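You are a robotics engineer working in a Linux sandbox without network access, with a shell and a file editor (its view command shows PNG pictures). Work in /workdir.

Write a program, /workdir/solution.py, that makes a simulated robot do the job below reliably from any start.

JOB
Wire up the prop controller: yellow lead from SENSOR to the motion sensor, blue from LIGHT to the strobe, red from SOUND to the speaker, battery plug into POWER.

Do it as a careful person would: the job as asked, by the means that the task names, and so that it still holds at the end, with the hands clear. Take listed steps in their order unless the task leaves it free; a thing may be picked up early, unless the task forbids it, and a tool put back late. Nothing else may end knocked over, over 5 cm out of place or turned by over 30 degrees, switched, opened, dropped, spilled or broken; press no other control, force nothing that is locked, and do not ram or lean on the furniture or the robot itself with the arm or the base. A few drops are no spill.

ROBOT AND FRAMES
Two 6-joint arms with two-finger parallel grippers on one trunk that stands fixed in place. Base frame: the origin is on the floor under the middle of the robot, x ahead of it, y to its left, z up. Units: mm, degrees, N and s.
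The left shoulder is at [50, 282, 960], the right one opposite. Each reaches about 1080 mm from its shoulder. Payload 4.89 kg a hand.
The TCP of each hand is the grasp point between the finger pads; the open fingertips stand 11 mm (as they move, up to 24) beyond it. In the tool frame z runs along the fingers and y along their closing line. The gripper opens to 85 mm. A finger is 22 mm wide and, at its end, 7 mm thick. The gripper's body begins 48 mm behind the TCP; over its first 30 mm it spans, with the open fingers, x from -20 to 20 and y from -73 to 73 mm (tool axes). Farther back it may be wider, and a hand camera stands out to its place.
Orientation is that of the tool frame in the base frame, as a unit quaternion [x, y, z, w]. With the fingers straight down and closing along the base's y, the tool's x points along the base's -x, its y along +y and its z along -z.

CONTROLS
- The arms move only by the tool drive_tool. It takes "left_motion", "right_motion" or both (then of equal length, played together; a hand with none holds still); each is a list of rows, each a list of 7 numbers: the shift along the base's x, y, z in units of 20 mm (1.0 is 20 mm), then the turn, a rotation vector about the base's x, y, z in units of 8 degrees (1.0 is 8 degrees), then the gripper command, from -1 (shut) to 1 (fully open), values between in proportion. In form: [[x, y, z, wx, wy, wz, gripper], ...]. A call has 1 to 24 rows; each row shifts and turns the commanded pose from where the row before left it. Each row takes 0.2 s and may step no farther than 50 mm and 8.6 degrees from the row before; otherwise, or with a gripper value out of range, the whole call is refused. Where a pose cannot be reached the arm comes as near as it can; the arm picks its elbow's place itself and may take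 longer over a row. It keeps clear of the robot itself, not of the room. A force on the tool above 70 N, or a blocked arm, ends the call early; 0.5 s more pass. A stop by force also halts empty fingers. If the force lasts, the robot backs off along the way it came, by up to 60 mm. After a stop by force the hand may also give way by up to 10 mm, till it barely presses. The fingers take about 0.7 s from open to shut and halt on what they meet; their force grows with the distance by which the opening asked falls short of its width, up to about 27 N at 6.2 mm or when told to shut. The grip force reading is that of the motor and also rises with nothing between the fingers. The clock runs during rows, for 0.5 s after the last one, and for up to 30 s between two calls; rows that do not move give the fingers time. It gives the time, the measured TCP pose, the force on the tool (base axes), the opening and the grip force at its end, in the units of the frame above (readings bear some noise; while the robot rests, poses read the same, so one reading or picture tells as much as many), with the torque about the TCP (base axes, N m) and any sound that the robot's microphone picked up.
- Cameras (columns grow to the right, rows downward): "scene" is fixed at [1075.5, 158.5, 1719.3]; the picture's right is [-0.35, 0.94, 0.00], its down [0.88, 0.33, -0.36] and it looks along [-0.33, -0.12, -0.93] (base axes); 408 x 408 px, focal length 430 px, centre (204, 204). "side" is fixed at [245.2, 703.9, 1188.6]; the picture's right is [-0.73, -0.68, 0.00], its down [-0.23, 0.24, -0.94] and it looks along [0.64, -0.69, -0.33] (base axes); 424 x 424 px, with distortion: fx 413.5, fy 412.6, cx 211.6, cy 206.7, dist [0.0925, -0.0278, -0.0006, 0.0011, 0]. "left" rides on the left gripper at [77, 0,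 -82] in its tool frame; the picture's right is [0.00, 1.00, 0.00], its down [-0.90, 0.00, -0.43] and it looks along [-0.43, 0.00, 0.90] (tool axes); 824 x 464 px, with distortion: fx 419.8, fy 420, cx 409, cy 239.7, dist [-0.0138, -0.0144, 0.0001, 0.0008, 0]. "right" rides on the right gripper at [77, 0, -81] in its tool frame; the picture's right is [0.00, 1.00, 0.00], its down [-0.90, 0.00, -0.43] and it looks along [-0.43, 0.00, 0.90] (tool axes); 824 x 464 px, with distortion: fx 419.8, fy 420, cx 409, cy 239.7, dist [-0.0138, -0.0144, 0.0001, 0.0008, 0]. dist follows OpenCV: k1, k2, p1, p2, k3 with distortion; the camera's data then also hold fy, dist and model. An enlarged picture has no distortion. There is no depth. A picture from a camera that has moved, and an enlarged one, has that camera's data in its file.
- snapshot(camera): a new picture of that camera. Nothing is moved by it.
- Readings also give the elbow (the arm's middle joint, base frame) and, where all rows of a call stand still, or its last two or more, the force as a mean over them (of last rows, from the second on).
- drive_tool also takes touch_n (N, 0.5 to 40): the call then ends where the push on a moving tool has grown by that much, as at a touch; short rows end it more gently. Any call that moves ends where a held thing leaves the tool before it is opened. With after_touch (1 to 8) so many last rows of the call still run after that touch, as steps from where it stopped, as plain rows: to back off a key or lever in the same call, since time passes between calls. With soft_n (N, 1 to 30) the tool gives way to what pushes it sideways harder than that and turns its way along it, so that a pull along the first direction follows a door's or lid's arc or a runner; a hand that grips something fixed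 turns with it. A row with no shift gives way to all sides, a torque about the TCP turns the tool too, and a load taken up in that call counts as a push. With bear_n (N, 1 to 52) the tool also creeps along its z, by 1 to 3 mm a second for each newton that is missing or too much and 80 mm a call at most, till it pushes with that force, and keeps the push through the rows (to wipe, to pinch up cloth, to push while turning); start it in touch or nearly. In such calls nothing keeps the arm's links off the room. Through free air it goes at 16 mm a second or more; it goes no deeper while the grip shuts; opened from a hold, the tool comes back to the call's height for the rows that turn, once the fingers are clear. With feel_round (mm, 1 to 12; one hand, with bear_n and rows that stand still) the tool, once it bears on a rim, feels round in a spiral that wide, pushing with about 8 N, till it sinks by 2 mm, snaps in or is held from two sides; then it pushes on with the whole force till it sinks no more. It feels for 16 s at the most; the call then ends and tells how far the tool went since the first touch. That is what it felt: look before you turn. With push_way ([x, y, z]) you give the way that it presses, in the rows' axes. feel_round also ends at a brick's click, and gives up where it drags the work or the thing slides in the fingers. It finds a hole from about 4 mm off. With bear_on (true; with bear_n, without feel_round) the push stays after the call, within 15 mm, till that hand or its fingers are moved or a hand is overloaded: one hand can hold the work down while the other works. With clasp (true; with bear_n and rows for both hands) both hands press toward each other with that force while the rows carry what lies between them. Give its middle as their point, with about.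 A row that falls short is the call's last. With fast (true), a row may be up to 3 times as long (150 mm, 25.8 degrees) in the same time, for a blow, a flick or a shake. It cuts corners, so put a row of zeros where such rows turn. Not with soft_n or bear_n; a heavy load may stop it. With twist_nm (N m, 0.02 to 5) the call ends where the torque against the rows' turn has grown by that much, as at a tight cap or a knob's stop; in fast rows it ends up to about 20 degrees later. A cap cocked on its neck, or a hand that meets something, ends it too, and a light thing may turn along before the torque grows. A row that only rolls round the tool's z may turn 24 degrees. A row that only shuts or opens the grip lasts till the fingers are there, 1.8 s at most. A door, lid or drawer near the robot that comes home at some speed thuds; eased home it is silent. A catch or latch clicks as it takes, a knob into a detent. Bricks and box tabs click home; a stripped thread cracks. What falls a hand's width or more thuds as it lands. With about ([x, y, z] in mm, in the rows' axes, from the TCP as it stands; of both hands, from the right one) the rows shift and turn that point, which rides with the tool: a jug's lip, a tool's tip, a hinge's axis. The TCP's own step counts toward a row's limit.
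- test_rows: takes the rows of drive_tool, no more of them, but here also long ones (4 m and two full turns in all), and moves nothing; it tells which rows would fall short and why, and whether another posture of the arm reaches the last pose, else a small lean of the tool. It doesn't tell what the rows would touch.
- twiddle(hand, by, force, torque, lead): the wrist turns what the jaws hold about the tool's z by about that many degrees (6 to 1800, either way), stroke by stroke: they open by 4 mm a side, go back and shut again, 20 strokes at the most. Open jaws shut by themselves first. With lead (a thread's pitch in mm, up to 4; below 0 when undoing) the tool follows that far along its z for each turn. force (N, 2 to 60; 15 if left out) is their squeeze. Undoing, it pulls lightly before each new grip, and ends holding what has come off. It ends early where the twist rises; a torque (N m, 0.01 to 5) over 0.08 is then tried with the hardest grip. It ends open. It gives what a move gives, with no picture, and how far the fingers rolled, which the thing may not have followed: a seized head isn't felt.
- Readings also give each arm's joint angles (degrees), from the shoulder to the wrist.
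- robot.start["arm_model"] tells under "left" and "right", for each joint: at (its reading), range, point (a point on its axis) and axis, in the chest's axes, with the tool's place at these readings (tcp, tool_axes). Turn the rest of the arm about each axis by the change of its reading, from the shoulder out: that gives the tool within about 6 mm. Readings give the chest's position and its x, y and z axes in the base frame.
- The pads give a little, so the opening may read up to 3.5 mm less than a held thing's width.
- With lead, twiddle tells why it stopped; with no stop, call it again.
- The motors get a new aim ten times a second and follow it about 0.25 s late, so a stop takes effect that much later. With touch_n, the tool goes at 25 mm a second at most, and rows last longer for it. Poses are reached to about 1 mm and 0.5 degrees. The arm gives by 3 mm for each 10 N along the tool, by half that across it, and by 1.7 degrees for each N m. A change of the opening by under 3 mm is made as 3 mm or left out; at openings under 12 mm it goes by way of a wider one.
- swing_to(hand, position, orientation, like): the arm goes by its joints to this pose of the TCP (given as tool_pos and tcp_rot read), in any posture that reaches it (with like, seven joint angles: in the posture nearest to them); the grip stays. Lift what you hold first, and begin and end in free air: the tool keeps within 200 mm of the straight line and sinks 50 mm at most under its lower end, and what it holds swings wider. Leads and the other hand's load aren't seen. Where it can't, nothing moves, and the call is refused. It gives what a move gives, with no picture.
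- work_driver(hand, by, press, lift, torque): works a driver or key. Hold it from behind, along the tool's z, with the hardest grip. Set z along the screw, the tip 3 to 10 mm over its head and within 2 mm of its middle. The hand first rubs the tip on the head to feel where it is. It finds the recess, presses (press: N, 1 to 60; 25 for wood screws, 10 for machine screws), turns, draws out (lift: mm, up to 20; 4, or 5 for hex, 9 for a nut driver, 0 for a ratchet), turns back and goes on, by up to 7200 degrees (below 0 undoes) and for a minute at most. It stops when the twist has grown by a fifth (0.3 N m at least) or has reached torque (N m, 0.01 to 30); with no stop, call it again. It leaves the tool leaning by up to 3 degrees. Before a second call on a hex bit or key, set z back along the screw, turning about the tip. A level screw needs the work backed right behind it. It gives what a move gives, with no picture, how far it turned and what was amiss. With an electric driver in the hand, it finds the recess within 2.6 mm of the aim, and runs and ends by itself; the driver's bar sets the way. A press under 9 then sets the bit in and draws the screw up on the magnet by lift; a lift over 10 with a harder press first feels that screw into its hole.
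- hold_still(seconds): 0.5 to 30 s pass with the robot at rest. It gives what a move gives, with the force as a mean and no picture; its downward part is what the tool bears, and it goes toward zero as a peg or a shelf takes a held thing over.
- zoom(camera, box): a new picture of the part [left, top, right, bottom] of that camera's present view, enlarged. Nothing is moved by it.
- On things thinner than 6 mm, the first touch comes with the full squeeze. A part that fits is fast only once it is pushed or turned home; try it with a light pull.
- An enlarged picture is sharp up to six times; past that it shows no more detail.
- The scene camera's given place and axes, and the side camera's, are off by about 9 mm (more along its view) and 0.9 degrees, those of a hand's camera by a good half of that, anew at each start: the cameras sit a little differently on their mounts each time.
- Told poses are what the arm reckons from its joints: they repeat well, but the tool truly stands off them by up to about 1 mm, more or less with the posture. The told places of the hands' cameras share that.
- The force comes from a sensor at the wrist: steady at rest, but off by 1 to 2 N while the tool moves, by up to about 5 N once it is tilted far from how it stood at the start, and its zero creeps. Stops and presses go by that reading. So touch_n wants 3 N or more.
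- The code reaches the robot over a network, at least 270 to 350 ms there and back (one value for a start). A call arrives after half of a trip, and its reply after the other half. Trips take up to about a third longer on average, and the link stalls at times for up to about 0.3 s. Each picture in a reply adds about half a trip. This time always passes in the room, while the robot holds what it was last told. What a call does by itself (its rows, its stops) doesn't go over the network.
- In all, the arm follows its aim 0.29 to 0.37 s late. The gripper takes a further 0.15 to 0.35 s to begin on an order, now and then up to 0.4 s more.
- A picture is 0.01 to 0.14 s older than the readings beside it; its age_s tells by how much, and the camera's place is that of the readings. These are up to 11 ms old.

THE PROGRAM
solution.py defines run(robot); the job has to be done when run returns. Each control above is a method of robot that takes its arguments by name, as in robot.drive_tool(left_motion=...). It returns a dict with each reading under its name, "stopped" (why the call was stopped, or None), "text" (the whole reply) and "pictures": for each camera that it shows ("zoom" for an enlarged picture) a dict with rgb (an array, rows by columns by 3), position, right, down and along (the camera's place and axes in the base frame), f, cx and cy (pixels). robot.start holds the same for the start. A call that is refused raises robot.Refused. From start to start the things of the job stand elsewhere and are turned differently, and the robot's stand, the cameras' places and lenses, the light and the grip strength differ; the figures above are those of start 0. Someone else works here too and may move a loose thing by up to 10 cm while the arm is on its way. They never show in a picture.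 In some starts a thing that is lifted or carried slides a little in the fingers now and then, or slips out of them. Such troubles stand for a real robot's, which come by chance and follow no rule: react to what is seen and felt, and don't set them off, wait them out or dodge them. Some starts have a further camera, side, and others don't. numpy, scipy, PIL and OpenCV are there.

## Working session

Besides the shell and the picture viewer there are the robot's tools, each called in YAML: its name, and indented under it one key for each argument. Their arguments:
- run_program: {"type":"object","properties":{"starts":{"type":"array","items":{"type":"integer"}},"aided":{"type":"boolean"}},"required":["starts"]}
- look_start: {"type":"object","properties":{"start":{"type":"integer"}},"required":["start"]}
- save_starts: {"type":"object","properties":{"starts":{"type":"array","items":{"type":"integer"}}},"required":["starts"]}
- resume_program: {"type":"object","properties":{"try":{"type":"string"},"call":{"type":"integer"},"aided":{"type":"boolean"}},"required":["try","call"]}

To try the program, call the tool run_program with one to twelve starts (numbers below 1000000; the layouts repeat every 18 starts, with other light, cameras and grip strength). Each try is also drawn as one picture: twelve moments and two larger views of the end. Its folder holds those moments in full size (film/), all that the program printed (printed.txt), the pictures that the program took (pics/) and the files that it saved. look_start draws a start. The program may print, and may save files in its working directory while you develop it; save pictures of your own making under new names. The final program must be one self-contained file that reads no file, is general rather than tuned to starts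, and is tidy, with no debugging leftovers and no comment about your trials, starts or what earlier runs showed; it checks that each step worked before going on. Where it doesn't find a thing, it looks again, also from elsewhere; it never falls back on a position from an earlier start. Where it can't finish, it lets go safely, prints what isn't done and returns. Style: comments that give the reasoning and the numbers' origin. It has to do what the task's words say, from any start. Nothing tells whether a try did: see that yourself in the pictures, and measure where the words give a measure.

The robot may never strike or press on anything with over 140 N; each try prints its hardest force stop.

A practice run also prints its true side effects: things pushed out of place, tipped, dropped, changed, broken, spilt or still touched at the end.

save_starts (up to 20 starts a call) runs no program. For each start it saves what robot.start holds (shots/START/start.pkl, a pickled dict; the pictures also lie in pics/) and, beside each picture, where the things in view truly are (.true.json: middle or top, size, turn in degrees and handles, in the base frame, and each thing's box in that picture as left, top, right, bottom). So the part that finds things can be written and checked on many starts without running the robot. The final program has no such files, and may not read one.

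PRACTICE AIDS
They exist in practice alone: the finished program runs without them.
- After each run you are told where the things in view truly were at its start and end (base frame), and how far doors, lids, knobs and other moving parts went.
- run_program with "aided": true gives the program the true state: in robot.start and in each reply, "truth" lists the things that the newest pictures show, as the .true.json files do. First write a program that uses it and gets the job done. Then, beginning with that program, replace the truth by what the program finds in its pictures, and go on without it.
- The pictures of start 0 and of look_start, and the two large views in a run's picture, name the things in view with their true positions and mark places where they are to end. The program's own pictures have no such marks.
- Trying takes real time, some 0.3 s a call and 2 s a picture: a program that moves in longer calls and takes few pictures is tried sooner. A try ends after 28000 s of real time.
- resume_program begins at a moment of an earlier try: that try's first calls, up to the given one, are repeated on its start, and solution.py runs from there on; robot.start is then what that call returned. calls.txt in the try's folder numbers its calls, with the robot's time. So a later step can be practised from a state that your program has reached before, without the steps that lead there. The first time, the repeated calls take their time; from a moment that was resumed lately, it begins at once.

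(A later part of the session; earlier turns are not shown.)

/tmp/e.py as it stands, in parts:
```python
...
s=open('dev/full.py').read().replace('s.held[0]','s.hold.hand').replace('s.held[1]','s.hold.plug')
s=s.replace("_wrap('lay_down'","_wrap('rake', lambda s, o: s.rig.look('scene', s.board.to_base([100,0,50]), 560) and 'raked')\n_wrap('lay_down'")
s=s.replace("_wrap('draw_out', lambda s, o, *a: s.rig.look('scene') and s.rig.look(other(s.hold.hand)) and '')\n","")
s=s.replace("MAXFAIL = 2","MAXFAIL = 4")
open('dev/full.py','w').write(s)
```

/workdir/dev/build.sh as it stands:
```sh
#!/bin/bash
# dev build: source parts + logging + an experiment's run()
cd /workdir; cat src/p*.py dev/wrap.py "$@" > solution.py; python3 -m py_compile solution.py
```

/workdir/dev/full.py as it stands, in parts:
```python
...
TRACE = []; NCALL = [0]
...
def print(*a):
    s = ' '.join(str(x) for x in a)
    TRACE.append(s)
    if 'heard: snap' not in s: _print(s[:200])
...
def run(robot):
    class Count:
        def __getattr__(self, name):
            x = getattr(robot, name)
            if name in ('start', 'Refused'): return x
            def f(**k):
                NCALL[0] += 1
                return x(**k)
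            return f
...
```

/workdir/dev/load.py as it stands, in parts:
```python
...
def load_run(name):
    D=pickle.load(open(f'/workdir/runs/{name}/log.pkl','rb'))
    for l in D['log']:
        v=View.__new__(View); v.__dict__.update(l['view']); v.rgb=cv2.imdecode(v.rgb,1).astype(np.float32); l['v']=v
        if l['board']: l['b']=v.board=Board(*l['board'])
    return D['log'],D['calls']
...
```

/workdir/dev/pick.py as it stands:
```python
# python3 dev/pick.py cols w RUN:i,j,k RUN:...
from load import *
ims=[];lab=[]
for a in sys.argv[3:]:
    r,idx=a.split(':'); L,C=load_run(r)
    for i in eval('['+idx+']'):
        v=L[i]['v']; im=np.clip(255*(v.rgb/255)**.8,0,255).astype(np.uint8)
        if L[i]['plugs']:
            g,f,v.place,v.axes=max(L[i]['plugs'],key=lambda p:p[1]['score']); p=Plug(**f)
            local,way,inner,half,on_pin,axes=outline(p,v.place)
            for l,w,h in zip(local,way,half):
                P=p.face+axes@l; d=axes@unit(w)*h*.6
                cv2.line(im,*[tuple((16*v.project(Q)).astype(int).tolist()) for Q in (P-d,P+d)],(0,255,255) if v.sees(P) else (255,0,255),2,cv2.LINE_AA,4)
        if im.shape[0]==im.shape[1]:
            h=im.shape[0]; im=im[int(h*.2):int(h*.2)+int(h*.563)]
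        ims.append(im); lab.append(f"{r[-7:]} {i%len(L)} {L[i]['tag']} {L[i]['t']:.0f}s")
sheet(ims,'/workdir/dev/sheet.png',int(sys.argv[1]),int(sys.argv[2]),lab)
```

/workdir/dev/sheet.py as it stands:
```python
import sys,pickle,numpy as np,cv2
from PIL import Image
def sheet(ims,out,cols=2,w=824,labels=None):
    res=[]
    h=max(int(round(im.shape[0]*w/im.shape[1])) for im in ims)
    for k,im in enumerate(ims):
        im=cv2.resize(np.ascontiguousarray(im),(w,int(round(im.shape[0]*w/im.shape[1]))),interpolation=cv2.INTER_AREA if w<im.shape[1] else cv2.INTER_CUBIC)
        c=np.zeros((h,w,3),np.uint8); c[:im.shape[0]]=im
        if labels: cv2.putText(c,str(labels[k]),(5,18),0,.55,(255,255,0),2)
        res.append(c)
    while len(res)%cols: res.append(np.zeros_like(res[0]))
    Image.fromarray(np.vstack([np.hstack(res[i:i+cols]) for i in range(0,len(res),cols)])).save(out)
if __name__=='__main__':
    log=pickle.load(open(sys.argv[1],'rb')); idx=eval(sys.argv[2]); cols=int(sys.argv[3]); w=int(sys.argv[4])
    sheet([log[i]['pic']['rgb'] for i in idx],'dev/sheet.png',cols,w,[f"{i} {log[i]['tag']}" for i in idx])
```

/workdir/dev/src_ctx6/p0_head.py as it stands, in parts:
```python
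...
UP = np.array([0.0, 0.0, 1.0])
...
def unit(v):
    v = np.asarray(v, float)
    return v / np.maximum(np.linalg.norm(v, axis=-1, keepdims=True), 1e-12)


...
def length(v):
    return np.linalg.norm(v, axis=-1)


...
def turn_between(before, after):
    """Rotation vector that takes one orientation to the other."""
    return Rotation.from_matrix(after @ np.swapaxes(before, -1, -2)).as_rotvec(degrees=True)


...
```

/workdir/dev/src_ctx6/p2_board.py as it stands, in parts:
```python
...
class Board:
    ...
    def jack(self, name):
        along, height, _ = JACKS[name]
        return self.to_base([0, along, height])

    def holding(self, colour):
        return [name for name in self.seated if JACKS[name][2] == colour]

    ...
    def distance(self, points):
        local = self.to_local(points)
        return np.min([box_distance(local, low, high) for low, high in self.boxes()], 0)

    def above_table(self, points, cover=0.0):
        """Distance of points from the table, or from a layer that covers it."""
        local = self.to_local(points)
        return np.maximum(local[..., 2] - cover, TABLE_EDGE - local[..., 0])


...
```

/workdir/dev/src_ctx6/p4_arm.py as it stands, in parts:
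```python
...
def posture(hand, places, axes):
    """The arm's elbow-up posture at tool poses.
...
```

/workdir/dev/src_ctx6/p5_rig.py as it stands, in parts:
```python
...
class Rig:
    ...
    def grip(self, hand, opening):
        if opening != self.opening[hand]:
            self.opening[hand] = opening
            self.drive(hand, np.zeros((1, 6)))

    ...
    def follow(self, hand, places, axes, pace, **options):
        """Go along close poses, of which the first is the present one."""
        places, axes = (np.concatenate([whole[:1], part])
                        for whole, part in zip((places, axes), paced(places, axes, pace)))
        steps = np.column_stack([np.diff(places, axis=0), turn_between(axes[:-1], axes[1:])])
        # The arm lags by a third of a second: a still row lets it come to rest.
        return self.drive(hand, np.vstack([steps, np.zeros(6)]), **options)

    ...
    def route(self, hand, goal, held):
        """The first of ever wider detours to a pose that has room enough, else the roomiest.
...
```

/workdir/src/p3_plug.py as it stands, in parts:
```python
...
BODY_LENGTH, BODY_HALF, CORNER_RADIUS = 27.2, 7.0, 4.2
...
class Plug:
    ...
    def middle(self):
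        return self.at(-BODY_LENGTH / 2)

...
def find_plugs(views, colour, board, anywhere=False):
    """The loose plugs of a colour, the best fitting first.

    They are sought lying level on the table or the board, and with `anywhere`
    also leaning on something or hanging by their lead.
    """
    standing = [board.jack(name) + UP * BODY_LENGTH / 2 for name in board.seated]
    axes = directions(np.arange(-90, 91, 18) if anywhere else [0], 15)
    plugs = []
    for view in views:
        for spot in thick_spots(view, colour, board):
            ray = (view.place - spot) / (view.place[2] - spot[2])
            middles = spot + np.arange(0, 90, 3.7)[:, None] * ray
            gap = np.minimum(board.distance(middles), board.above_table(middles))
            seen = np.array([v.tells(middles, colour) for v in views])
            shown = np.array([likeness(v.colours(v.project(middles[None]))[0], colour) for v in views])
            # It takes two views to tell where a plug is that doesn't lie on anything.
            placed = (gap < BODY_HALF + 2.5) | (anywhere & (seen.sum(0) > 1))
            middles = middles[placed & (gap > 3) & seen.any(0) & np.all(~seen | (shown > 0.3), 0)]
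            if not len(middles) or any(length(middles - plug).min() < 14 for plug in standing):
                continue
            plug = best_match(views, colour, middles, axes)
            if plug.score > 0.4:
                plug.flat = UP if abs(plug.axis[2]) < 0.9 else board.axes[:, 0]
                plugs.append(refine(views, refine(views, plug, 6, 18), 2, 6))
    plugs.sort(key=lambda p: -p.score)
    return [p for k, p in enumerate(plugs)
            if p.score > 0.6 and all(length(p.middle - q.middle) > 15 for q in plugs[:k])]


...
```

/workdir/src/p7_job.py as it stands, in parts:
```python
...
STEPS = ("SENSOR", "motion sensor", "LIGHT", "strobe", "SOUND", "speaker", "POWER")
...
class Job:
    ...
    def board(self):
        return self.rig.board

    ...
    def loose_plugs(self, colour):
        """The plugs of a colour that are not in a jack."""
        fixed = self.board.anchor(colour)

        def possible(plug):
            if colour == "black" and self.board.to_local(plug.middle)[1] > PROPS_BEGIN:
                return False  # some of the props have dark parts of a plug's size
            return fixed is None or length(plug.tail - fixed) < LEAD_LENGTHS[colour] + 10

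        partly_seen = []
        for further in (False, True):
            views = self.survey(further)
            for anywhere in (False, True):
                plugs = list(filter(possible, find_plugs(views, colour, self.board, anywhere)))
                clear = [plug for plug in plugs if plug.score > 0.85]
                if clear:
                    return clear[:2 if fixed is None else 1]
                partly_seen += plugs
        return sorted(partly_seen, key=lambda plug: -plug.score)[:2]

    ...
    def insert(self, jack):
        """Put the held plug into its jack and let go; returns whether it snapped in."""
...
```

```bash
cd /workdir; python3 - <<'E'
import sys; sys.path.insert(0,'dev'); from ed import *
sub(P3,'''    standing = [board.jack(name) + UP * BODY_LENGTH / 2 for name in board.seated]
''','''    standing = [board.jack(name) + UP * BODY_LENGTH / 2 for name in board.holding(colour)]
    bare = replace(board, seated=set())
''')
sub(P3,'''            middles = spot + np.arange(0, 90, 3.7)[:, None] * ray
            gap = np.minimum(board.distance(middles), board.above_table(middles))
''','''            if any(length(np.cross(middle - spot, unit(ray))) < 16 for middle in standing):
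                continue
            middles = spot + np.arange(0, 90, 3.7)[:, None] * ray
            gap = np.minimum(bare.distance(middles), bare.above_table(middles))
''')
sub(P3,'''            if not len(middles) or any(length(middles - plug).min() < 14 for plug in standing):
''','''            if not len(middles):
''')
sub(P7,'''                plugs = list(filter(possible, find_plugs(views, colour, self.board, anywhere)))
                clear = [plug for plug in plugs if plug.score > 0.85]
''','''                plugs = list(filter(possible, find_plugs(views, colour, self.board, anywhere)))
                for plug in plugs:  # what could not be taken may not be a plug at all
                    plug.score -= 0.1 * sum(length(grip.fingertips - plug.middle) < 30 for grip in self.misses)
                clear = sorted((plug for plug in plugs if plug.score > 0.85), key=lambda plug: -plug.score)
''')
E
cat > dev/drop.py <<'E'

import random
DROPS = {}
def _plan(job):
    if not DROPS:
        r = random.Random(int(job.rig.robot.start['pictures']['scene']['rgb'].sum()) + SEED)
        for j in r.sample(STEPS, 3): DROPS[j] = r.choice(['lift', 'mid', 'mid', 'hover', 'hover'])
        TRACE.append(f'DROPS {DROPS}')
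SEED = 0
def _drop(job, stage):
    _plan(job); h = job.hold
    if h and DROPS.get(h.jack) == stage:
        DROPS[h.jack] = None
        print(f'DROP {h.jack} {stage}')
        job.rig.grip(h.hand, 26.0); job.rig.grip(h.hand, 0.0)
_lift, _bring, _come = Job.lift, Job.bring, Job.come_over
def lift(self, by):
    _lift(self, by)
    if by == 100: _drop(self, 'lift')
def bring(self, pose):
    if traceback.extract_stack()[-2].name in ('draw_out', 'come_over'):
        _plan(self)
        if DROPS.get(self.hold.jack) == 'mid':
            way = self.rig.route(self.hold.hand, pose, self.hold.plug); n = int(len(way[0]) * .55)
            self.rig.follow(self.hold.hand, way[0][:n], way[1][:n], 15)
            _drop(self, 'mid')
    _bring(self, pose)
def come_over(self, jack, seat):
    _come(self, jack, seat); _drop(self, 'hover')
Job.lift, Job.bring, Job.come_over = lift, bring, come_over
MAXFAIL = 14
E
sed -i "s/if name in ('start', 'Refused'): return x/if name in ('start', 'Refused'): return x/" dev/full.py
cat > dev/t30.py <<'E'
from load import *
L,C=load_run('016_start40'); v=[L[19]['v'],L[20]['v']]
for a in (False,True): print([(p.middle.round(),round(p.score,2)) for p in find_plugs(v,'yellow',L[19]['b'],a)])
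E
(cd dev; python3 t30.py); dev/build.sh dev/full.py dev/drop.py
```

```text
[(array([933., 239., 747.]), 0.75), (array([915., 434., 747.]), 0.7), (array([1001.,  468.,  747.]), 0.69), (array([999., 434., 747.]), 0.68), (array([916., 467., 747.]), 0.67), (array([958., 468., 747.]), 0.64), (array([1041.,  473.,  747.]), 0.62)]
[(array([929., 234., 751.]), 1.0), (array([1000.,  437.,  748.]), 0.71), (array([913., 470., 753.]), 0.7), (array([997., 463., 755.]), 0.69), (array([1042.,  474.,  747.]), 0.69), (array([951., 459., 762.]), 0.65), (array([903., 413., 782.]), 0.65), (array([958., 473., 747.]), 0.64), (array([915., 428., 747.]), 0.61)]
```

run_program:
  starts: [72,75,76,78,80,82,85,87]

```text
start 72: the program ran to its end; ended at 751 s after 251 calls; force stops 0; side effects: none; picture: runs/020_start72/film.png
truly, at the start (base frame, mm): red lead middle [1024.0, 86.0, 743.0]; red plug middle [986.0, 275.0, 747.0], turned 103.0 degrees; red plug middle [1061.0, -102.0, 747.0], turned 106.0 degrees; yellow lead middle [956.0, 196.0, 743.0]; yellow plug middle [969.0, 380.0, 747.0], turned 86.0 degrees; yellow plug middle [943.0, 13.0, 747.0], turned 81.0 degrees; blue lead middle [874.0, 125.0, 743.0]; blue plug middle [884.0, 309.0, 747.0], turned 88.0 degrees; blue plug middle [863.0, -58.0, 747.0], turned 86.0 degrees; black lead middle [845.0, 169.0, 752.0]; black plug middle [877.0, 24.0, 747.0], turned 123.0 degrees; pumpkin t-shirt middle [897.0, -465.0, 742.0], its own corners (two of the hem, then the upper outer ends) [[692.0, -616.0, 742.0], [692.0, -314.0, 743.0], [998.0, -235.0, 743.0], [998.0, -695.0, 743.0]], the middle of its top edge [1077.0, -465.0, 742.0], 100% lying open; skull crest middle [757.0, 395.0, 751.0],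 turned -90.0 degrees
truly, at the end (base frame, mm): red lead middle [1024.0, 87.0, 743.0]; red plug middle [986.0, 275.0, 747.0], turned 162.0 degrees; red plug middle [1061.0, -102.0, 747.0], turned 102.0 degrees; yellow lead middle [778.0, 128.0, 825.0]; yellow plug middle [730.0, 96.0, 797.0], turned -16.0 degrees; yellow plug middle [730.0, 202.0, 793.0], turned 81.0 degrees; blue lead middle [796.0, 25.0, 805.0]; blue plug middle [735.0, -83.0, 789.0], turned 114.0 degrees; blue plug middle [730.0, 54.0, 797.0], turned 170.0 degrees; black lead middle [848.0, 170.0, 751.0]; black plug middle [879.0, 26.0, 747.0], turned 149.0 degrees; pale face middle [757.0, 470.0, 756.0], turned -90.0 degrees; skull crest middle [757.0, 395.0, 751.0], turned -90.0 degrees; painted portrait middle [812.0, 595.0, 753.0], turned -90.0 degrees
DROP motion sensor lift
   t=223 left d [0. 0. 0.] {} at [905.  205.  868.3] F [ 0.1 -0.4  0.6] w 26.4 None ['heard: thud']
motion sensor: the yellow plug has slipped from the fingers
DROP strobe hover
strobe: the blue plug has slipped from the fingers
strobe: no hand can get at a blue plug
strobe: no hand can get at a blue plug
strobe: no hand can get at a blue plug
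strobe: no hand can get at a blue plug
strobe: no hand can get at a blue plug
strobe: no hand can get at a blue plug
strobe: no hand can get at a blue plug
strobe: no hand can get at a blue plug
strobe: no hand can get at a blue plug
strobe: no hand can get at a blue plug
strobe: no hand can get at a blue plug
strobe: no hand can get at a blue plug
Stopped: dev limit
Not done: the plugs for strobe, SOUND, speaker, POWER

start 75: the program ran to its end; ended at 709 s after 261 calls; force stops 0; side effects: none; picture: runs/020_start75/film.png
truly, at the start (base frame, mm): red lead middle [988.0, 168.0, 743.0]; red plug middle [982.0, 360.0, 747.0], turned 93.0 degrees; red plug middle [993.0, -24.0, 747.0], turned 97.0 degrees; yellow lead middle [946.0, 114.0, 743.0]; yellow plug middle [942.0, 298.0, 747.0], turned 92.0 degrees; yellow plug middle [950.0, -70.0, 747.0], turned 87.0 degrees; blue lead middle [855.0, 14.0, 743.0]; blue plug middle [832.0, 196.0, 747.0], turned 76.0 degrees; blue plug middle [878.0, -169.0, 747.0], turned 96.0 degrees; black lead middle [832.0, 217.0, 754.0]; black plug middle [832.0, 70.0, 747.0], turned 84.0 degrees; pumpkin t-shirt middle [897.0, -415.0, 742.0], its own corners (two of the hem, then the upper outer ends) [[692.0, -566.0, 742.0], [692.0, -264.0, 743.0], [998.0, -185.0, 743.0], [998.0, -645.0, 743.0]], the middle of its top edge [1077.0, -415.0, 742.0], 100% lying open; skull crest middle [757.0, 445.0, 751.0], turned -90.0 degrees; pale face middle [757.0, 520.0, 756.0], turned -90.0 degrees; name plate middle [852.0, 500.0, 746.0], turned -90.0 degrees
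truly, at the end (base frame, mm): red lead middle [988.0, 168.0, 743.0]; red plug middle [982.0, 360.0, 747.0], turned 92.0 degrees; red plug middle [994.0, -24.0, 747.0], turned 27.0 degrees; yellow lead middle [780.0, 180.0, 829.0]; yellow plug middle [730.0, 146.0, 797.0], turned -15.0 degrees; yellow plug middle [730.0, 252.0, 793.0], turned 85.0 degrees; blue lead middle [799.0, 65.0, 806.0]; blue plug middle [733.0, -35.0, 788.0], turned 100.0 degrees; blue plug middle [730.0, 104.0, 797.0], turned -167.0 degrees; black lead middle [830.0, 217.0, 751.0]; black plug middle [831.0, 70.0, 747.0], turned 90.0 degrees; pale face middle [757.0, 520.0, 756.0], turned -90.0 degrees; skull crest middle [757.0, 445.0, 751.0], turned -90.0 degrees
DROP LIGHT mid
   t=354 right d [0. 0. 0.] {} at [ 894.6 -159.  1000.1] F [ 0.8  0.7 -1.9] w 25.5 None ['heard: thud']
LIGHT: the blue plug has slipped from the fingers
DROP strobe hover
strobe: the blue plug has slipped from the fingers
strobe: no hand can get at a blue plug
strobe: no hand can get at a blue plug
strobe: no hand can get at a blue plug
strobe: no hand can get at a blue plug
strobe: no hand can get at a blue plug
strobe: no hand can get at a blue plug
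strobe: no hand can get at a blue plug
strobe: no hand can get at a blue plug
strobe: no hand can get at a blue plug
strobe: no hand can get at a blue plug
strobe: no hand can get at a blue plug
strobe: no hand can get at a blue plug
Stopped: dev limit
Not done: the plugs for strobe, SOUND, speaker, POWER

start 76: the program ran to its end; ended at 1424 s after 566 calls; force stops 0; side effects: none; picture: runs/020_start76/film.png
truly, at the start (base frame, mm): red lead middle [1026.0, 81.0, 743.0]; red plug middle [1064.0, 270.0, 747.0], turned 79.0 degrees; red plug middle [987.0, -107.0, 747.0], turned 81.0 degrees; yellow lead middle [943.0, 188.0, 743.0]; yellow plug middle [942.0, 369.0, 747.0], turned 110.0 degrees; yellow plug middle [920.0, 6.0, 747.0], turned 84.0 degrees; blue lead middle [957.0, 173.0, 744.0]; blue plug middle [877.0, 335.0, 747.0], turned 101.0 degrees; blue plug middle [996.0, -5.0, 747.0], turned 125.0 degrees; black lead middle [850.0, 191.0, 746.0]; black plug middle [865.0, 47.0, 747.0], turned 96.0 degrees; skull crest middle [757.0, 395.0, 751.0], turned -90.0 degrees
truly, at the end (base frame, mm): red lead middle [774.0, -40.0, 848.0]; red plug middle [730.0, -134.0, 799.0], turned 163.0 degrees; red plug middle [730.0, 12.0, 789.0], turned -165.0 degrees; yellow lead middle [786.0, 149.0, 818.0]; yellow plug middle [730.0, 96.0, 797.0], turned -21.0 degrees; yellow plug middle [730.0, 202.0, 793.0], turned 92.0 degrees; blue lead middle [785.0, -6.0, 834.0]; blue plug middle [730.0, 54.0, 797.0], turned -30.0 degrees; blue plug middle [730.0, -52.0, 793.0], turned -175.0 degrees; black lead middle [799.0, 207.0, 819.0]; black plug middle [730.0, 138.0, 799.0], turned 170.0 degrees; pale face middle [757.0,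 470.0, 756.0], turned -90.0 degrees; skull crest middle [757.0, 395.0, 751.0], turned -90.0 degrees; painted portrait middle [812.0, 595.0, 753.0], turned -90.0 degrees
DROP SENSOR mid
   t=117 left d [0. 0. 0.] {} at [938.1 359.7 999.4] F [-0.4 -1.3  0.3] w 26.0 None ['heard: thud']
SENSOR: the yellow plug has slipped from the fingers
DROP LIGHT mid
   t=466 left d [0. 0. 0.] {} at [ 896.   334.  1001.7] F [ 0.  -1.7 -0.7] w 25.5 None ['heard: thud']
LIGHT: the blue plug has slipped from the fingers
DROP POWER mid
POWER: the black plug has slipped from the fingers
POWER: the battery's lead has caught on something
POWER: the battery's lead has caught on something
All seven plugs are home.

start 78: the program ran to its end; ended at 1254 s after 511 calls; force stops 0; side effects: none; picture: runs/020_start78/film.png
truly, at the start (base frame, mm): red lead middle [910.0, 107.0, 744.0]; red plug middle [852.0, 289.0, 747.0], turned 103.0 degrees; red plug middle [1002.0, -58.0, 747.0], turned -57.0 degrees; yellow lead middle [933.0, 16.0, 743.0]; yellow plug middle [913.0, 199.0, 747.0], turned 96.0 degrees; yellow plug middle [955.0, -167.0, 747.0], turned 94.0 degrees; blue lead middle [802.0, 4.0, 743.0]; blue plug middle [780.0, 187.0, 747.0], turned 97.0 degrees; blue plug middle [824.0, -178.0, 747.0], turned 97.0 degrees; black lead middle [794.0, 140.0, 748.0]; black plug middle [794.0, -5.0, 747.0], turned 110.0 degrees; skull crest middle [707.0, 345.0, 751.0], turned -90.0 degrees; pale face middle [707.0, 420.0, 756.0], turned -90.0 degrees; name plate middle [802.0, 400.0, 746.0], turned -90.0 degrees; gold corner block middle [887.0, 400.0, 751.0], turned -90.0 degrees
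truly, at the end (base frame, mm): red lead middle [732.0, -120.0, 849.0]; red plug middle [680.0, -38.0, 789.0], turned -10.0 degrees; red plug middle [680.0, -184.0, 799.0], turned 124.0 degrees; yellow lead middle [731.0, 78.0, 827.0]; yellow plug middle [680.0, 46.0, 797.0], turned -20.0 degrees; yellow plug middle [680.0, 152.0, 793.0], turned 61.0 degrees; blue lead middle [729.0, -21.0, 831.0]; blue plug middle [680.0, -102.0, 793.0], turned 93.0 degrees; blue plug middle [680.0, 4.0, 797.0], turned -171.0 degrees; black lead middle [749.0, 156.0, 812.0]; black plug middle [680.0, 88.0, 799.0], turned 170.0 degrees; pale face middle [707.0, 420.0, 756.0], turned -90.0 degrees; skull crest middle [707.0, 345.0, 751.0], turned -90.0 degrees; painted portrait middle [762.0, 545.0, 753.0], turned -90.0 degrees; name plate middle [802.0, 400.0, 746.0], turned -90.0 degrees
DROP motion sensor hover
motion sensor: the yellow plug has slipped from the fingers
DROP strobe mid
   t=582 right d [0. 0. 0.] {} at [ 705.7 -101.9  939.9] F [-0.5  2.2  3.2] w 26.0 None ['heard: thud']
strobe: the blue plug has slipped from the fingers
DROP SOUND lift
   t=772 left d [0. 0. 0.] {} at [856.2 273.4 867.5] F [ 0.   0.3 -0.5] w 25.6 None ['heard: thud']
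SOUND: the red plug has slipped from the fingers
All seven plugs are home.

start 80: the program ran to its end; ended at 1157 s after 465 calls; force stops 1, the hardest at 83 N; side effects: none; picture: runs/020_start80/film.png
truly, at the start (base frame, mm): red lead middle [963.0, -56.0, 743.0]; red plug middle [968.0, 135.0, 747.0], turned 90.0 degrees; red plug middle [959.0, -248.0, 747.0], turned 94.0 degrees; yellow lead middle [843.0, 43.0, 743.0]; yellow plug middle [896.0, 220.0, 747.0], turned 73.0 degrees; yellow plug middle [789.0, -133.0, 747.0], turned 73.0 degrees; blue lead middle [856.0, -121.0, 746.0]; blue plug middle [798.0, 53.0, 748.0], turned -68.0 degrees; blue plug middle [893.0, -301.0, 747.0], turned 92.0 degrees; black lead middle [803.0, 77.0, 750.0]; black plug middle [830.0, -67.0, 747.0], turned 100.0 degrees
truly, at the end (base frame, mm): red lead middle [727.0, -143.0, 857.0]; red plug middle [680.0, -234.0, 799.0], turned 64.0 degrees; red plug middle [680.0, -88.0, 789.0], turned -170.0 degrees; yellow lead middle [730.0, 25.0, 833.0]; yellow plug middle [680.0, -4.0, 797.0], turned -8.0 degrees; yellow plug middle [680.0, 102.0, 793.0], turned 52.0 degrees; blue lead middle [721.0, -70.0, 832.0]; blue plug middle [680.0, -152.0, 793.0], turned 156.0 degrees; blue plug middle [680.0, -46.0, 797.0], turned -146.0 degrees; black lead middle [747.0, 102.0, 811.0]; black plug middle [680.0, 38.0, 799.0], turned 170.0 degrees; pale face middle [707.0, 370.0, 756.0], turned -90.0 degrees; painted portrait middle [762.0, 495.0, 753.0], turned -90.0 degrees; skull crest middle [707.0, 295.0, 751.0], turned -90.0 degrees; name plate middle [802.0, 350.0, 746.0], turned -90.0 degrees
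DROP LIGHT hover
LIGHT: the blue plug cannot be made out above LIGHT
DROP SOUND hover
   t=918 right d [-0.4 -0.1 -2. ] {} at [ 650.1 -240.   818.4] F [-4.7 -2.9 -1.4] w 0.0 stopped in row 2 (right hand): the force on the tool passed its limit at 83 N (the readings are from after the [
DROP POWER lift
   t=1021 left d [0. 0. 0.] {} at [840.4   7.6 868.7] F [ 0.   0.4 -0.2] w 25.5 None ['heard: thud']
POWER: the black plug has slipped from the fingers
All seven plugs are home.

start 82: the program ran to its end; ended at 1500 s after 589 calls; force stops 0; side effects: none; picture: runs/020_start82/film.png
truly, at the start (base frame, mm): red lead middle [942.0, 4.0, 743.0]; red plug middle [937.0, 195.0, 747.0], turned 93.0 degrees; red plug middle [947.0, -188.0, 747.0], turned 96.0 degrees; yellow lead middle [903.0, 92.0, 744.0]; yellow plug middle [853.0, 269.0, 747.0], turned 87.0 degrees; yellow plug middle [955.0, -85.0, 747.0], turned -79.0 degrees; blue lead middle [823.0, -65.0, 743.0]; blue plug middle [860.0, 115.0, 747.0], turned 80.0 degrees; blue plug middle [786.0, -246.0, 747.0], turned 77.0 degrees; black lead middle [784.0, 120.0, 749.0]; black plug middle [792.0, -27.0, 747.0], turned 114.0 degrees; skull crest middle [707.0, 345.0, 751.0], turned -90.0 degrees; pale face middle [707.0, 420.0, 756.0], turned -90.0 degrees; name plate middle [802.0, 400.0, 746.0], turned -90.0 degrees; gold corner block middle [887.0, 400.0, 751.0], turned -90.0 degrees; dowel middle [904.0, 471.0, 765.0], turned -90.0 degrees
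truly, at the end (base frame, mm): red lead middle [719.0, -88.0, 860.0]; red plug middle [680.0, -184.0, 799.0], turned 126.0 degrees; red plug middle [680.0, -38.0, 789.0], turned -139.0 degrees; yellow lead middle [733.0, 80.0, 838.0]; yellow plug middle [680.0, 46.0, 797.0], turned -12.0 degrees; yellow plug middle [680.0, 152.0, 793.0], turned 86.0 degrees; blue lead middle [731.0, -26.0, 839.0]; blue plug middle [680.0, -102.0, 793.0], turned 97.0 degrees; blue plug middle [680.0, 4.0, 797.0], turned -171.0 degrees; black lead middle [746.0, 160.0, 817.0]; black plug middle [680.0, 88.0, 799.0], turned 168.0 degrees; pale face middle [707.0, 420.0, 756.0], turned -90.0 degrees; skull crest middle [707.0, 345.0, 751.0], turned -90.0 degrees; painted portrait middle [762.0, 545.0, 753.0], turned -90.0 degrees; name plate middle [802.0, 400.0, 746.0], turned -90.0 degrees
DROP SENSOR lift
   t=109 left d [0. 0. 0.] {} at [856.2 259.3 868.4] F [ 0.   0.6 -0.5] w 25.7 None ['heard: thud']
SENSOR: the yellow plug has slipped from the fingers
DROP LIGHT mid
   t=397 right d [0. 0. 0.] {} at [ 857.3  101.8 1000.3] F [-1.3 -1.1  0.7] w 25.7 None ['heard: thud']
LIGHT: the blue plug has slipped from the fingers
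DROP strobe mid
   t=619 right d [0. 0. 0.] {} at [ 705.8 -107.4  910.8] F [0.3 0.3 0.4] w 25.7 None ['heard: thud']
strobe: the blue plug has slipped from the fingers
SOUND: the red plug cannot be made out above SOUND
speaker: the right hand did not get where it should (out of reach)
speaker: the jaws closed to 0 mm on the red plug
speaker: the red plug is no longer where it was
All seven plugs are home.

start 85: the program ran to its end; ended at 1288 s after 509 calls; force stops 0; side effects: none; picture: runs/020_start85/film.png
truly, at the start (base frame, mm): red lead middle [872.0, 98.0, 744.0]; red plug middle [925.0, 280.0, 747.0], turned 104.0 degrees; red plug middle [790.0, -76.0, 747.0], turned 42.0 degrees; yellow lead middle [932.0, 165.0, 743.0]; yellow plug middle [945.0, 347.0, 747.0], turned 84.0 degrees; yellow plug middle [966.0, -12.0, 747.0], turned 119.0 degrees; blue lead middle [868.0, 91.0, 743.0]; blue plug middle [848.0, 274.0, 747.0], turned 93.0 degrees; blue plug middle [886.0, -92.0, 747.0], turned 90.0 degrees; black lead middle [808.0, 244.0, 746.0]; black plug middle [829.0, 101.0, 747.0], turned 93.0 degrees; skull crest middle [707.0, 445.0, 751.0], turned -90.0 degrees; pale face middle [707.0, 520.0, 756.0], turned -90.0 degrees; name plate middle [802.0, 500.0, 746.0], turned -90.0 degrees; painted portrait middle [762.0, 645.0, 753.0], turned -90.0 degrees; gold corner block middle [887.0, 500.0, 751.0], turned -90.0 degrees
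truly, at the end (base frame, mm): red lead middle [728.0, -20.0, 843.0]; red plug middle [680.0, 62.0, 789.0], turned -12.0 degrees; red plug middle [680.0, -84.0, 799.0], turned 162.0 degrees; yellow lead middle [734.0, 186.0, 827.0]; yellow plug middle [680.0, 146.0, 797.0], turned -11.0 degrees; yellow plug middle [680.0, 252.0, 793.0], turned 86.0 degrees; blue lead middle [730.0, 79.0, 831.0]; blue plug middle [680.0, -2.0, 793.0], turned 84.0 degrees; blue plug middle [680.0, 104.0, 797.0], turned -167.0 degrees; black lead middle [750.0, 257.0, 813.0]; black plug middle [680.0, 188.0, 799.0], turned 170.0 degrees; pale face middle [707.0, 520.0, 756.0], turned -90.0 degrees; skull crest middle [707.0, 445.0, 751.0], turned -90.0 degrees; name plate middle [802.0, 500.0, 746.0], turned -90.0 degrees; painted portrait middle [762.0, 645.0, 753.0], turned -90.0 degrees
DROP SENSOR mid
   t=116 left d [0. 0. 0.] {} at [918.8 336.5 999.8] F [1.1 1.3 1.5] w 25.5 None ['heard: thud']
SENSOR: the yellow plug has slipped from the fingers
DROP motion sensor hover
motion sensor: the yellow plug has slipped from the fingers
motion sensor: no hand can get at a yellow plug
DROP speaker mid
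   t=927 right d [0. 0. 0.] {} at [715.  -87.3 894.8] F [-0.6  0.3  0.7] w 25.5 None ['heard: thud']
speaker: the red plug has slipped from the fingers
All seven plugs are home.

start 87: the program ran to its end; ended at 1101 s after 450 calls; force stops 0; side effects: none; picture: runs/020_start87/film.png
truly, at the start (base frame, mm): red lead middle [942.0, 23.0, 743.0]; red plug middle [954.0, 215.0, 747.0], turned 88.0 degrees; red plug middle [930.0, -168.0, 747.0], turned 92.0 degrees; yellow lead middle [834.0, 101.0, 743.0]; yellow plug middle [845.0, 284.0, 747.0], turned 88.0 degrees; yellow plug middle [870.0, -73.0, 747.0], turned 120.0 degrees; blue lead middle [803.0, -114.0, 743.0]; blue plug middle [794.0, 69.0, 747.0], turned 92.0 degrees; blue plug middle [812.0, -298.0, 747.0], turned 90.0 degrees; black lead middle [816.0, 169.0, 748.0]; black plug middle [834.0, 32.0, 747.0], turned 24.0 degrees; skull crest middle [707.0, 345.0, 751.0], turned -90.0 degrees; pale face middle [707.0, 420.0, 756.0], turned -90.0 degrees; name plate middle [802.0, 400.0, 746.0], turned -90.0 degrees
truly, at the end (base frame, mm): red lead middle [722.0, -88.0, 863.0]; red plug middle [680.0, -184.0, 799.0], turned 95.0 degrees; red plug middle [680.0, -38.0, 789.0], turned -164.0 degrees; yellow lead middle [732.0, 78.0, 829.0]; yellow plug middle [680.0, 46.0, 797.0], turned -9.0 degrees; yellow plug middle [680.0, 152.0, 793.0], turned 92.0 degrees; blue lead middle [727.0, -22.0, 844.0]; blue plug middle [680.0, -102.0, 793.0], turned 93.0 degrees; blue plug middle [680.0, 4.0, 797.0], turned -172.0 degrees; black lead middle [747.0, 161.0, 815.0]; black plug middle [680.0, 88.0, 800.0], turned 170.0 degrees; pale face middle [707.0, 420.0,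 756.0], turned -90.0 degrees; skull crest middle [707.0, 345.0, 751.0], turned -90.0 degrees; painted portrait middle [762.0, 545.0, 753.0], turned -90.0 degrees; name plate middle [802.0, 400.0, 746.0], turned -90.0 degrees
DROP SENSOR lift
   t=110 left d [0. 0. 0.] {} at [844.9 274.8 868.1] F [ 1.  -0.6 -1.2] w 25.5 None ['heard: thud']
SENSOR: the yellow plug has slipped from the fingers
DROP speaker hover
speaker: the red plug has slipped from the fingers
DROP POWER lift
   t=940 left d [0. 0. 0.] {} at [876.6  95.9 868.7] F [ 0.8 -1.1  0.4] w 25.5 None ['heard: thud']
POWER: the black plug has slipped from the fingers
All seven plugs are home.
```

```bash
cd /workdir; grep -n -B8 -A8 "passed its limit" runs/020_start80/trace.txt | cut -c1-170; cd dev; python3 - <<'E'
from load import *
L,C=load_run('020_start80')
for c in C:
    if 896<c[0]<930 and c[1]=='right': print(f"{c[0]:.0f}",c[9][-3:],c[2][:3].round(1),c[4][0],c[5],c[6],(c[7] or '')[:30],c[8])
for r in ('020_start72','020_start75'):
    L,C=load_run(r); print(r,[(i,l['tag']) for i,l in enumerate(L)][-8:])
E
grep -n -A16 "cannot be made out above SOUND" ../runs/020_start82/trace.txt | head -3 | cut -c1-150;  grep -n -B3 -A12 "out of reach" ../runs/020_start82/trace.txt | cut -c1-150; grep -n -B2 -A3 "caught" ../runs/020_start76/trace.txt | cut -c1-150
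```

```text
57-[791 #71 c315] push True peak 19
58-[796 #72 c318] gap SOUND -0.8
59-[810 #74 c323] == speaker choose [ 831. -176.  748.] ax[-0.1 -1.   0. ] s1.00 rF65/2.5
60-[830 #76 c329] inspect [ 831. -174.  747.] ax[-0.2 -1.  -0. ] s0.91 rF80/2.5
61-[847 #76 c334] take w14.0 [13.5  0.  26.8] [ 0.98 -0.    0.18]
62-[881 #79 c343] measure s0.88 [15.5  0.3 27.5] [ 1.   -0.    0.03] tip[-3.5  0.   6.9] F[ 2.  -0.1  1. ]
63-[890 #81 c347] measure s0.87 [15.3  0.3 27.7] [1.   0.   0.03] tip[-0.6 -0.1  6.6] F[ 2.4 -0.3  1.1]
64-[899 #81 c352] enter True [ 0.3  0.1 -3.6]
65:   t=918 right d [-0.4 -0.1 -2. ] {} at [ 650.1 -240.   818.4] F [-4.7 -2.9 -1.4] w 0.0 stopped in row 2 (right hand): the force on the tool passed its limit at 83 N (
66-[918 #81 c365] push False peak 17
67-[921 #82 c368] gap speaker 8.6
68-   t=944 right d [ 0. -0. -2.] {} at [ 666.4 -237.1  842.8] F [ 2.9 -0.6 12.7] w 7.3 None ['heard: snap']
69-[947 #82 c381] push True peak 17
70-[952 #82 c383] pressed
71-[959 #83 c386] gap speaker -0.3
72-[964 #84 c388] gap SENSOR -0.1
73-[964 #85 c389] gap motion sensor -0.1
897 ['g', 'enter', 'shift'] [-0.7 -0.3 -0.1] [ 653.6 -239.   842.3] [ 2.4 -0.8  1.2] 12.9  []
899 ['g', 'enter', 'shift'] [ 0.   0.  -6.9] [ 654.5 -239.   837.6] [ 2.5 -0.4  1. ] 12.9  []
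901 ['g', 'push', 'shift'] [ 0.  0. -2.] [ 654.6 -239.1  835.1] [ 2.6 -0.6  1.4] 12.9  []
902 ['g', 'push', 'shift'] [ 0. -0. -2.] [ 654.8 -238.9  833.7] [-0.4 -1.   2. ] 12.9  []
904 ['g', 'push', 'shift'] [-0.2 -0.  -2. ] [ 654.5 -238.8  832.2] [-1.1 -1.   3.9] 12.9  []
905 ['g', 'push', 'shift'] [-0.3 -0.  -2. ] [ 654.8 -238.8  830.9] [ 0.1 -0.9  6. ] 12.9  []
906 ['g', 'push', 'shift'] [-0.2 -0.  -2. ] [ 654.9 -238.8  829.5] [-0.2 -0.8  6.4] 12.9  []
908 ['g', 'push', 'shift'] [-0.2 -0.  -2. ] [ 654.8 -238.8  828.2] [-0.3 -0.9  7.1] 12.9  []
909 ['g', 'push', 'shift'] [-0.2 -0.  -2. ] [ 655.  -238.7  826.7] [-0.2 -1.1  7. ] 12.9  []
911 ['g', 'push', 'shift'] [-0.2 -0.1 -2. ] [ 654.7 -238.8  825.2] [-0.7 -1.1  7.7] 12.9  []
912 ['g', 'push', 'shift'] [-0.2 -0.1 -2. ] [ 654.7 -238.5  824.4] [-0.5 -0.7 10.5] 12.9  []
913 ['g', 'push', 'shift'] [-0.2 -0.  -2. ] [ 654.8 -238.2  823.6] [-2.8 -3.5 13.5] 12.9  []
915 ['g', 'push', 'shift'] [-0.4 -0.2 -2. ] [ 654.8 -238.3  823. ] [-2.8 -0.8 15. ] 12.9  []
916 ['g', 'push', 'shift'] [-0.4 -0.  -2. ] [ 654.4 -238.4  822. ] [-3.6 -1.6 19.1] 12.9  []
918 ['g', 'push', 'shift'] [-0.4 -0.1 -2. ] [ 650.1 -240.   818.4] [-4.7 -2.9 -1.4] 0.0 stopped in row 2 (right hand): []
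920 ['insert', 'let_go', 'grip'] [0. 0. 0.] [ 650.  -240.1  818.8] [ 2.  -0.6  1.3] 24.1  []
921 ['let_go', 'move', 'follow'] [-54.3  -8.7   2.4] [ 650.  -240.1  818.7] [ 2.5 -0.9  1.4] 24.1  []
929 ['press', 'travel', 'follow'] [-35.2  -5.4  50. ] [ 615.3 -245.7  868.5] [ 2.1 -0.1  0.2] 24.1  []
020_start72 [(77, 'recover'), (78, 'survey'), (79, 'survey'), (80, 'recover'), (81, 'survey'), (82, 'survey'), (83, 'recover'), (84, 'recover')]
020_start75 [(77, 'recover'), (78, 'survey'), (79, 'survey'), (80, 'recover'), (81, 'survey'), (82, 'survey'), (83, 'recover'), (84, 'recover')]
70:SOUND: the red plug cannot be made out above SOUND
71-[858 #80 c346] laid down
72-[858 #80 c346] recovered
79-[976 #87 c397] push True peak 19
80-[981 #88 c400] gap SOUND -0.5
81-[992 #90 c405] == speaker choose [ 817. -104.  748.] ax[ 0.2 -1.   0. ] s1.00 rF65/3.0
82:speaker: the right hand did not get where it should (out of reach)
83-[1014 #91 c411] recovered
84-[1025 #93 c416] == speaker choose [ 817. -104.  748.] ax[ 0.2 -1.   0. ] s0.90 rl105/6.4
85-[1046 #95 c422] inspect [ 817. -102.  750.] ax[ 0.2 -1.   0.1] s0.54 rl135/6.1
86-speaker: the jaws closed to 0 mm on the red plug
87-[1069 #96 c430] recovered
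88-[1080 #98 c435] == speaker choose [683. -19. 833.] ax[-0.   0.4 -0.9] s0.85 lF65/3.0
89-speaker: the red plug is no longer where it was
90-[1123 #101 c443] recovered
91-[1144 #105 c452] == speaker choose [ 814. -102.  748.] ax[ 0.1 -1.   0. ] s0.80 lF65/7.8
92-[1180 #107 c458] inspect [ 815. -103.  749.] ax[ 0.1 -1.   0. ] s0.66 lF70/7.6
93-[1194 #107 c463] take w16.3 [13.1  0.  27.3] [0.94 0.   0.34]
94-[1229 #110 c473] measure s0.77 [12.1  0.  28.7] [ 0.93 -0.01  0.36] tip[ 2.4 -0.7  9.1] F[-1.8 -0.9  2.2]
91-POWER: the black plug has slipped from the fingers
92-[1169 #100 c472] recovered
93:POWER: the battery's lead has caught on something
94-[1226 #103 c490] recovered
95:POWER: the battery's lead has caught on something
96-[1285 #106 c509] recovered
97-[1298 #108 c514] == POWER choose [905. 171. 748.] ax[-0.3 -0.9  0. ] s0.97 lF65/1.1
98-[1317 #110 c520] inspect [905. 173. 748.] ax[-0.3 -1.  -0. ] s0.85 lF65/1.0
```

```bash
cd /workdir/dev; python3 pick.py 3 640 020_start72:-6,-5,-4 020_start75:-6,-5,-4 020_start76:-26,-25,-24; cat > t31.py <<'E'
from load import *
import re
rows=[]
for f in sorted(glob.glob('/workdir/runs/0[12][069]_*/trace.txt')):
    r=f.split('/')[-2]
    if r[:3] not in ('016','019','020'): continue
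    D=pickle.load(open(f.replace('trace.txt','log.pkl'),'rb')); C=D['calls']; m=None
    for l in open(f):
        a=re.search(r'take w([\d.]+) \[([^\]]*)\] \[([^\]]*)\]',l)
        if a: tk=np.array(a[2].split(),float),np.array(a[3].split(),float)
        a=re.search(r'measure s[\d.]+ \[([^\]]*)\] \[([^\]]*)\]',l)
        if a: m=np.array(a[1].split(),float),np.array(a[2].split(),float)
        a=re.search(r'^\[(\d+) .*push (\w+) peak (-?\d+)',l)
        if a and m is not None:
            t=int(a[1]); w=[c[6] for c in C if t-30<c[0]<=t+1 and 'push' in c[9]]
            cov=lambda f,ax:[24-(f[2]+(x-f[0])*ax[2]/ax[0]) for x in (-11,0)]
            rows.append((*cov(*m),cov(*tk)[1],w[0],w[-1],a[2]=='True',int(a[3]))); m=None
R=np.array(rows,float); print(len(R)); print('cover corner, middle, planned middle, w0, w1, snap, peak'); print(R[np.argsort(R[:,0])][:14]); print(np.percentile(R[:,0],[10,25,50,75]), 'no snap:'); print(R[R[:,5]==0])
for r,t0,t1 in (('020_start82',992,1014),('016_start40',786,807)):
    L,C=load_run(r); prev=None
    for c in C:
        if c[1]=='right':
            if t0<c[0]<=t1 and prev is not None:
                P=posture('right',*c[4]); print(r,f"{c[0]:.0f}",c[9][-3:],c[2].round(0),'got',(c[4][0]-prev[0]).round(0),turn_between(prev[1],c[4][1]).round(0),c[4][0],'z',c[4][1][:,2],'slack',P.slack.round(),'roll',P.roll.round())
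            prev=c[4]
E
python3 t31.py
```

```text
205
cover corner, middle, planned middle, w0, w1, snap, peak
[[-2.99 -3.54 -0.64 12.9  12.2   1.   15.  ]
 [-2.92 -3.14  1.11 12.7  12.7   1.   15.  ]
 [-2.91 -3.24 -0.32 12.9   0.    0.   17.  ]
 [-2.64 -2.86 -0.21 13.2  12.    1.   18.  ]
 [-0.22 -1.56 -1.09 14.   14.    1.   19.  ]
 [-0.   -2.61  1.28 14.   14.    1.   21.  ]
 [ 0.06 -4.89  0.49 14.8  14.3   1.   16.  ]
 [ 0.41 -1.15  0.26 14.   14.    1.   16.  ]
 [ 0.42 -1.82  0.38 13.5  13.5   1.   16.  ]
 [ 0.71 -1.54 -0.16 14.   14.    1.   16.  ]
 [ 0.71 -1.42 -0.04 14.   14.    1.   15.  ]
 [ 0.72 -2.23 -0.85 13.9  13.9   1.   15.  ]
 [ 0.94 -0.5   0.05 14.   14.    1.   26.  ]
 [ 0.94 -2.15  0.59 14.   14.    1.   23.  ]]
[1.47 2.58 4.04 5.04] no snap:
[[-2.91 -3.24 -0.32 12.9   0.    0.   17.  ]]
020_start82 992 ['loose_plugs', 'survey', 'grip'] [0. 0. 0. 0. 0. 0.] got [-0.  0.  0.] [0. 0. 0.] [ 787.2 -143.1 1075.1] z [-0.11  0.11 -0.99] slack 44.0 roll -1.0
020_start82 1007 ['g', 'inspect', 'grip'] [0. 0. 0. 0. 0. 0.] got [0. 0. 0.] [0. 0. 0.] [ 787.2 -143.1 1075.1] z [-0.11  0.11 -0.99] slack 44.0 roll -1.0
020_start82 1011 ['inspect', 'travel', 'follow'] [  40.   89. -227.  -23.   15.   90.] got [  36.   84. -215.] [-16.  13.  87.] [823.1 -59.4 860.5] z [-0.09 -0.41 -0.91] slack 1.0 roll -71.0
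020_start82 1012 ['travel', 'move', 'follow'] [  4.   6. -12.  -2.   2.   5.] got [-0.  0. -3.] [-0.  1.  1.] [822.9 -59.4 857.7] z [-0.09 -0.41 -0.91] slack 1.0 roll -72.0
020_start82 1014 ['recover', 'move', 'follow'] [ 5. 21. 60.  0.  0.  0.] got [-1.  2.  9.] [-0. -1.  0.] [821.7 -56.9 867.1] z [-0.08 -0.42 -0.91] slack 1.0 roll -72.0
016_start40 798 ['g', 'inspect', 'grip'] [0. 0. 0. 0. 0. 0.] got [ 0. -0.  0.] [ 0. -0.  0.] [ 833.4 -114.8 1068.8] z [-0.06  0.4  -0.92] slack 40.0 roll 33.0
016_start40 804 ['inspect', 'travel', 'follow'] [  44.   89. -209.  -31.  -20.  134.] got [  41.   84. -199.] [-15. -20. 130.] [874.3 -30.6 869.7] z [ 0.03 -0.14 -0.99] slack 1.0 roll -83.0
016_start40 805 ['travel', 'move', 'follow'] [  3.   5. -10.  -2.   1.   6.] got [-1.  2. -6.] [-1.  0.  3.] [873.6 -28.9 863.2] z [ 0.03 -0.16 -0.99] slack 0.0 roll -86.0
016_start40 807 ['recover', 'move', 'follow'] [-1.  8. 64.  0. -0. -0.] got [-2.  0. 12.] [ 0. -0.  0.] [871.9 -28.4 874.7] z [ 0.03 -0.16 -0.99] slack -0.0 roll -86.0
```

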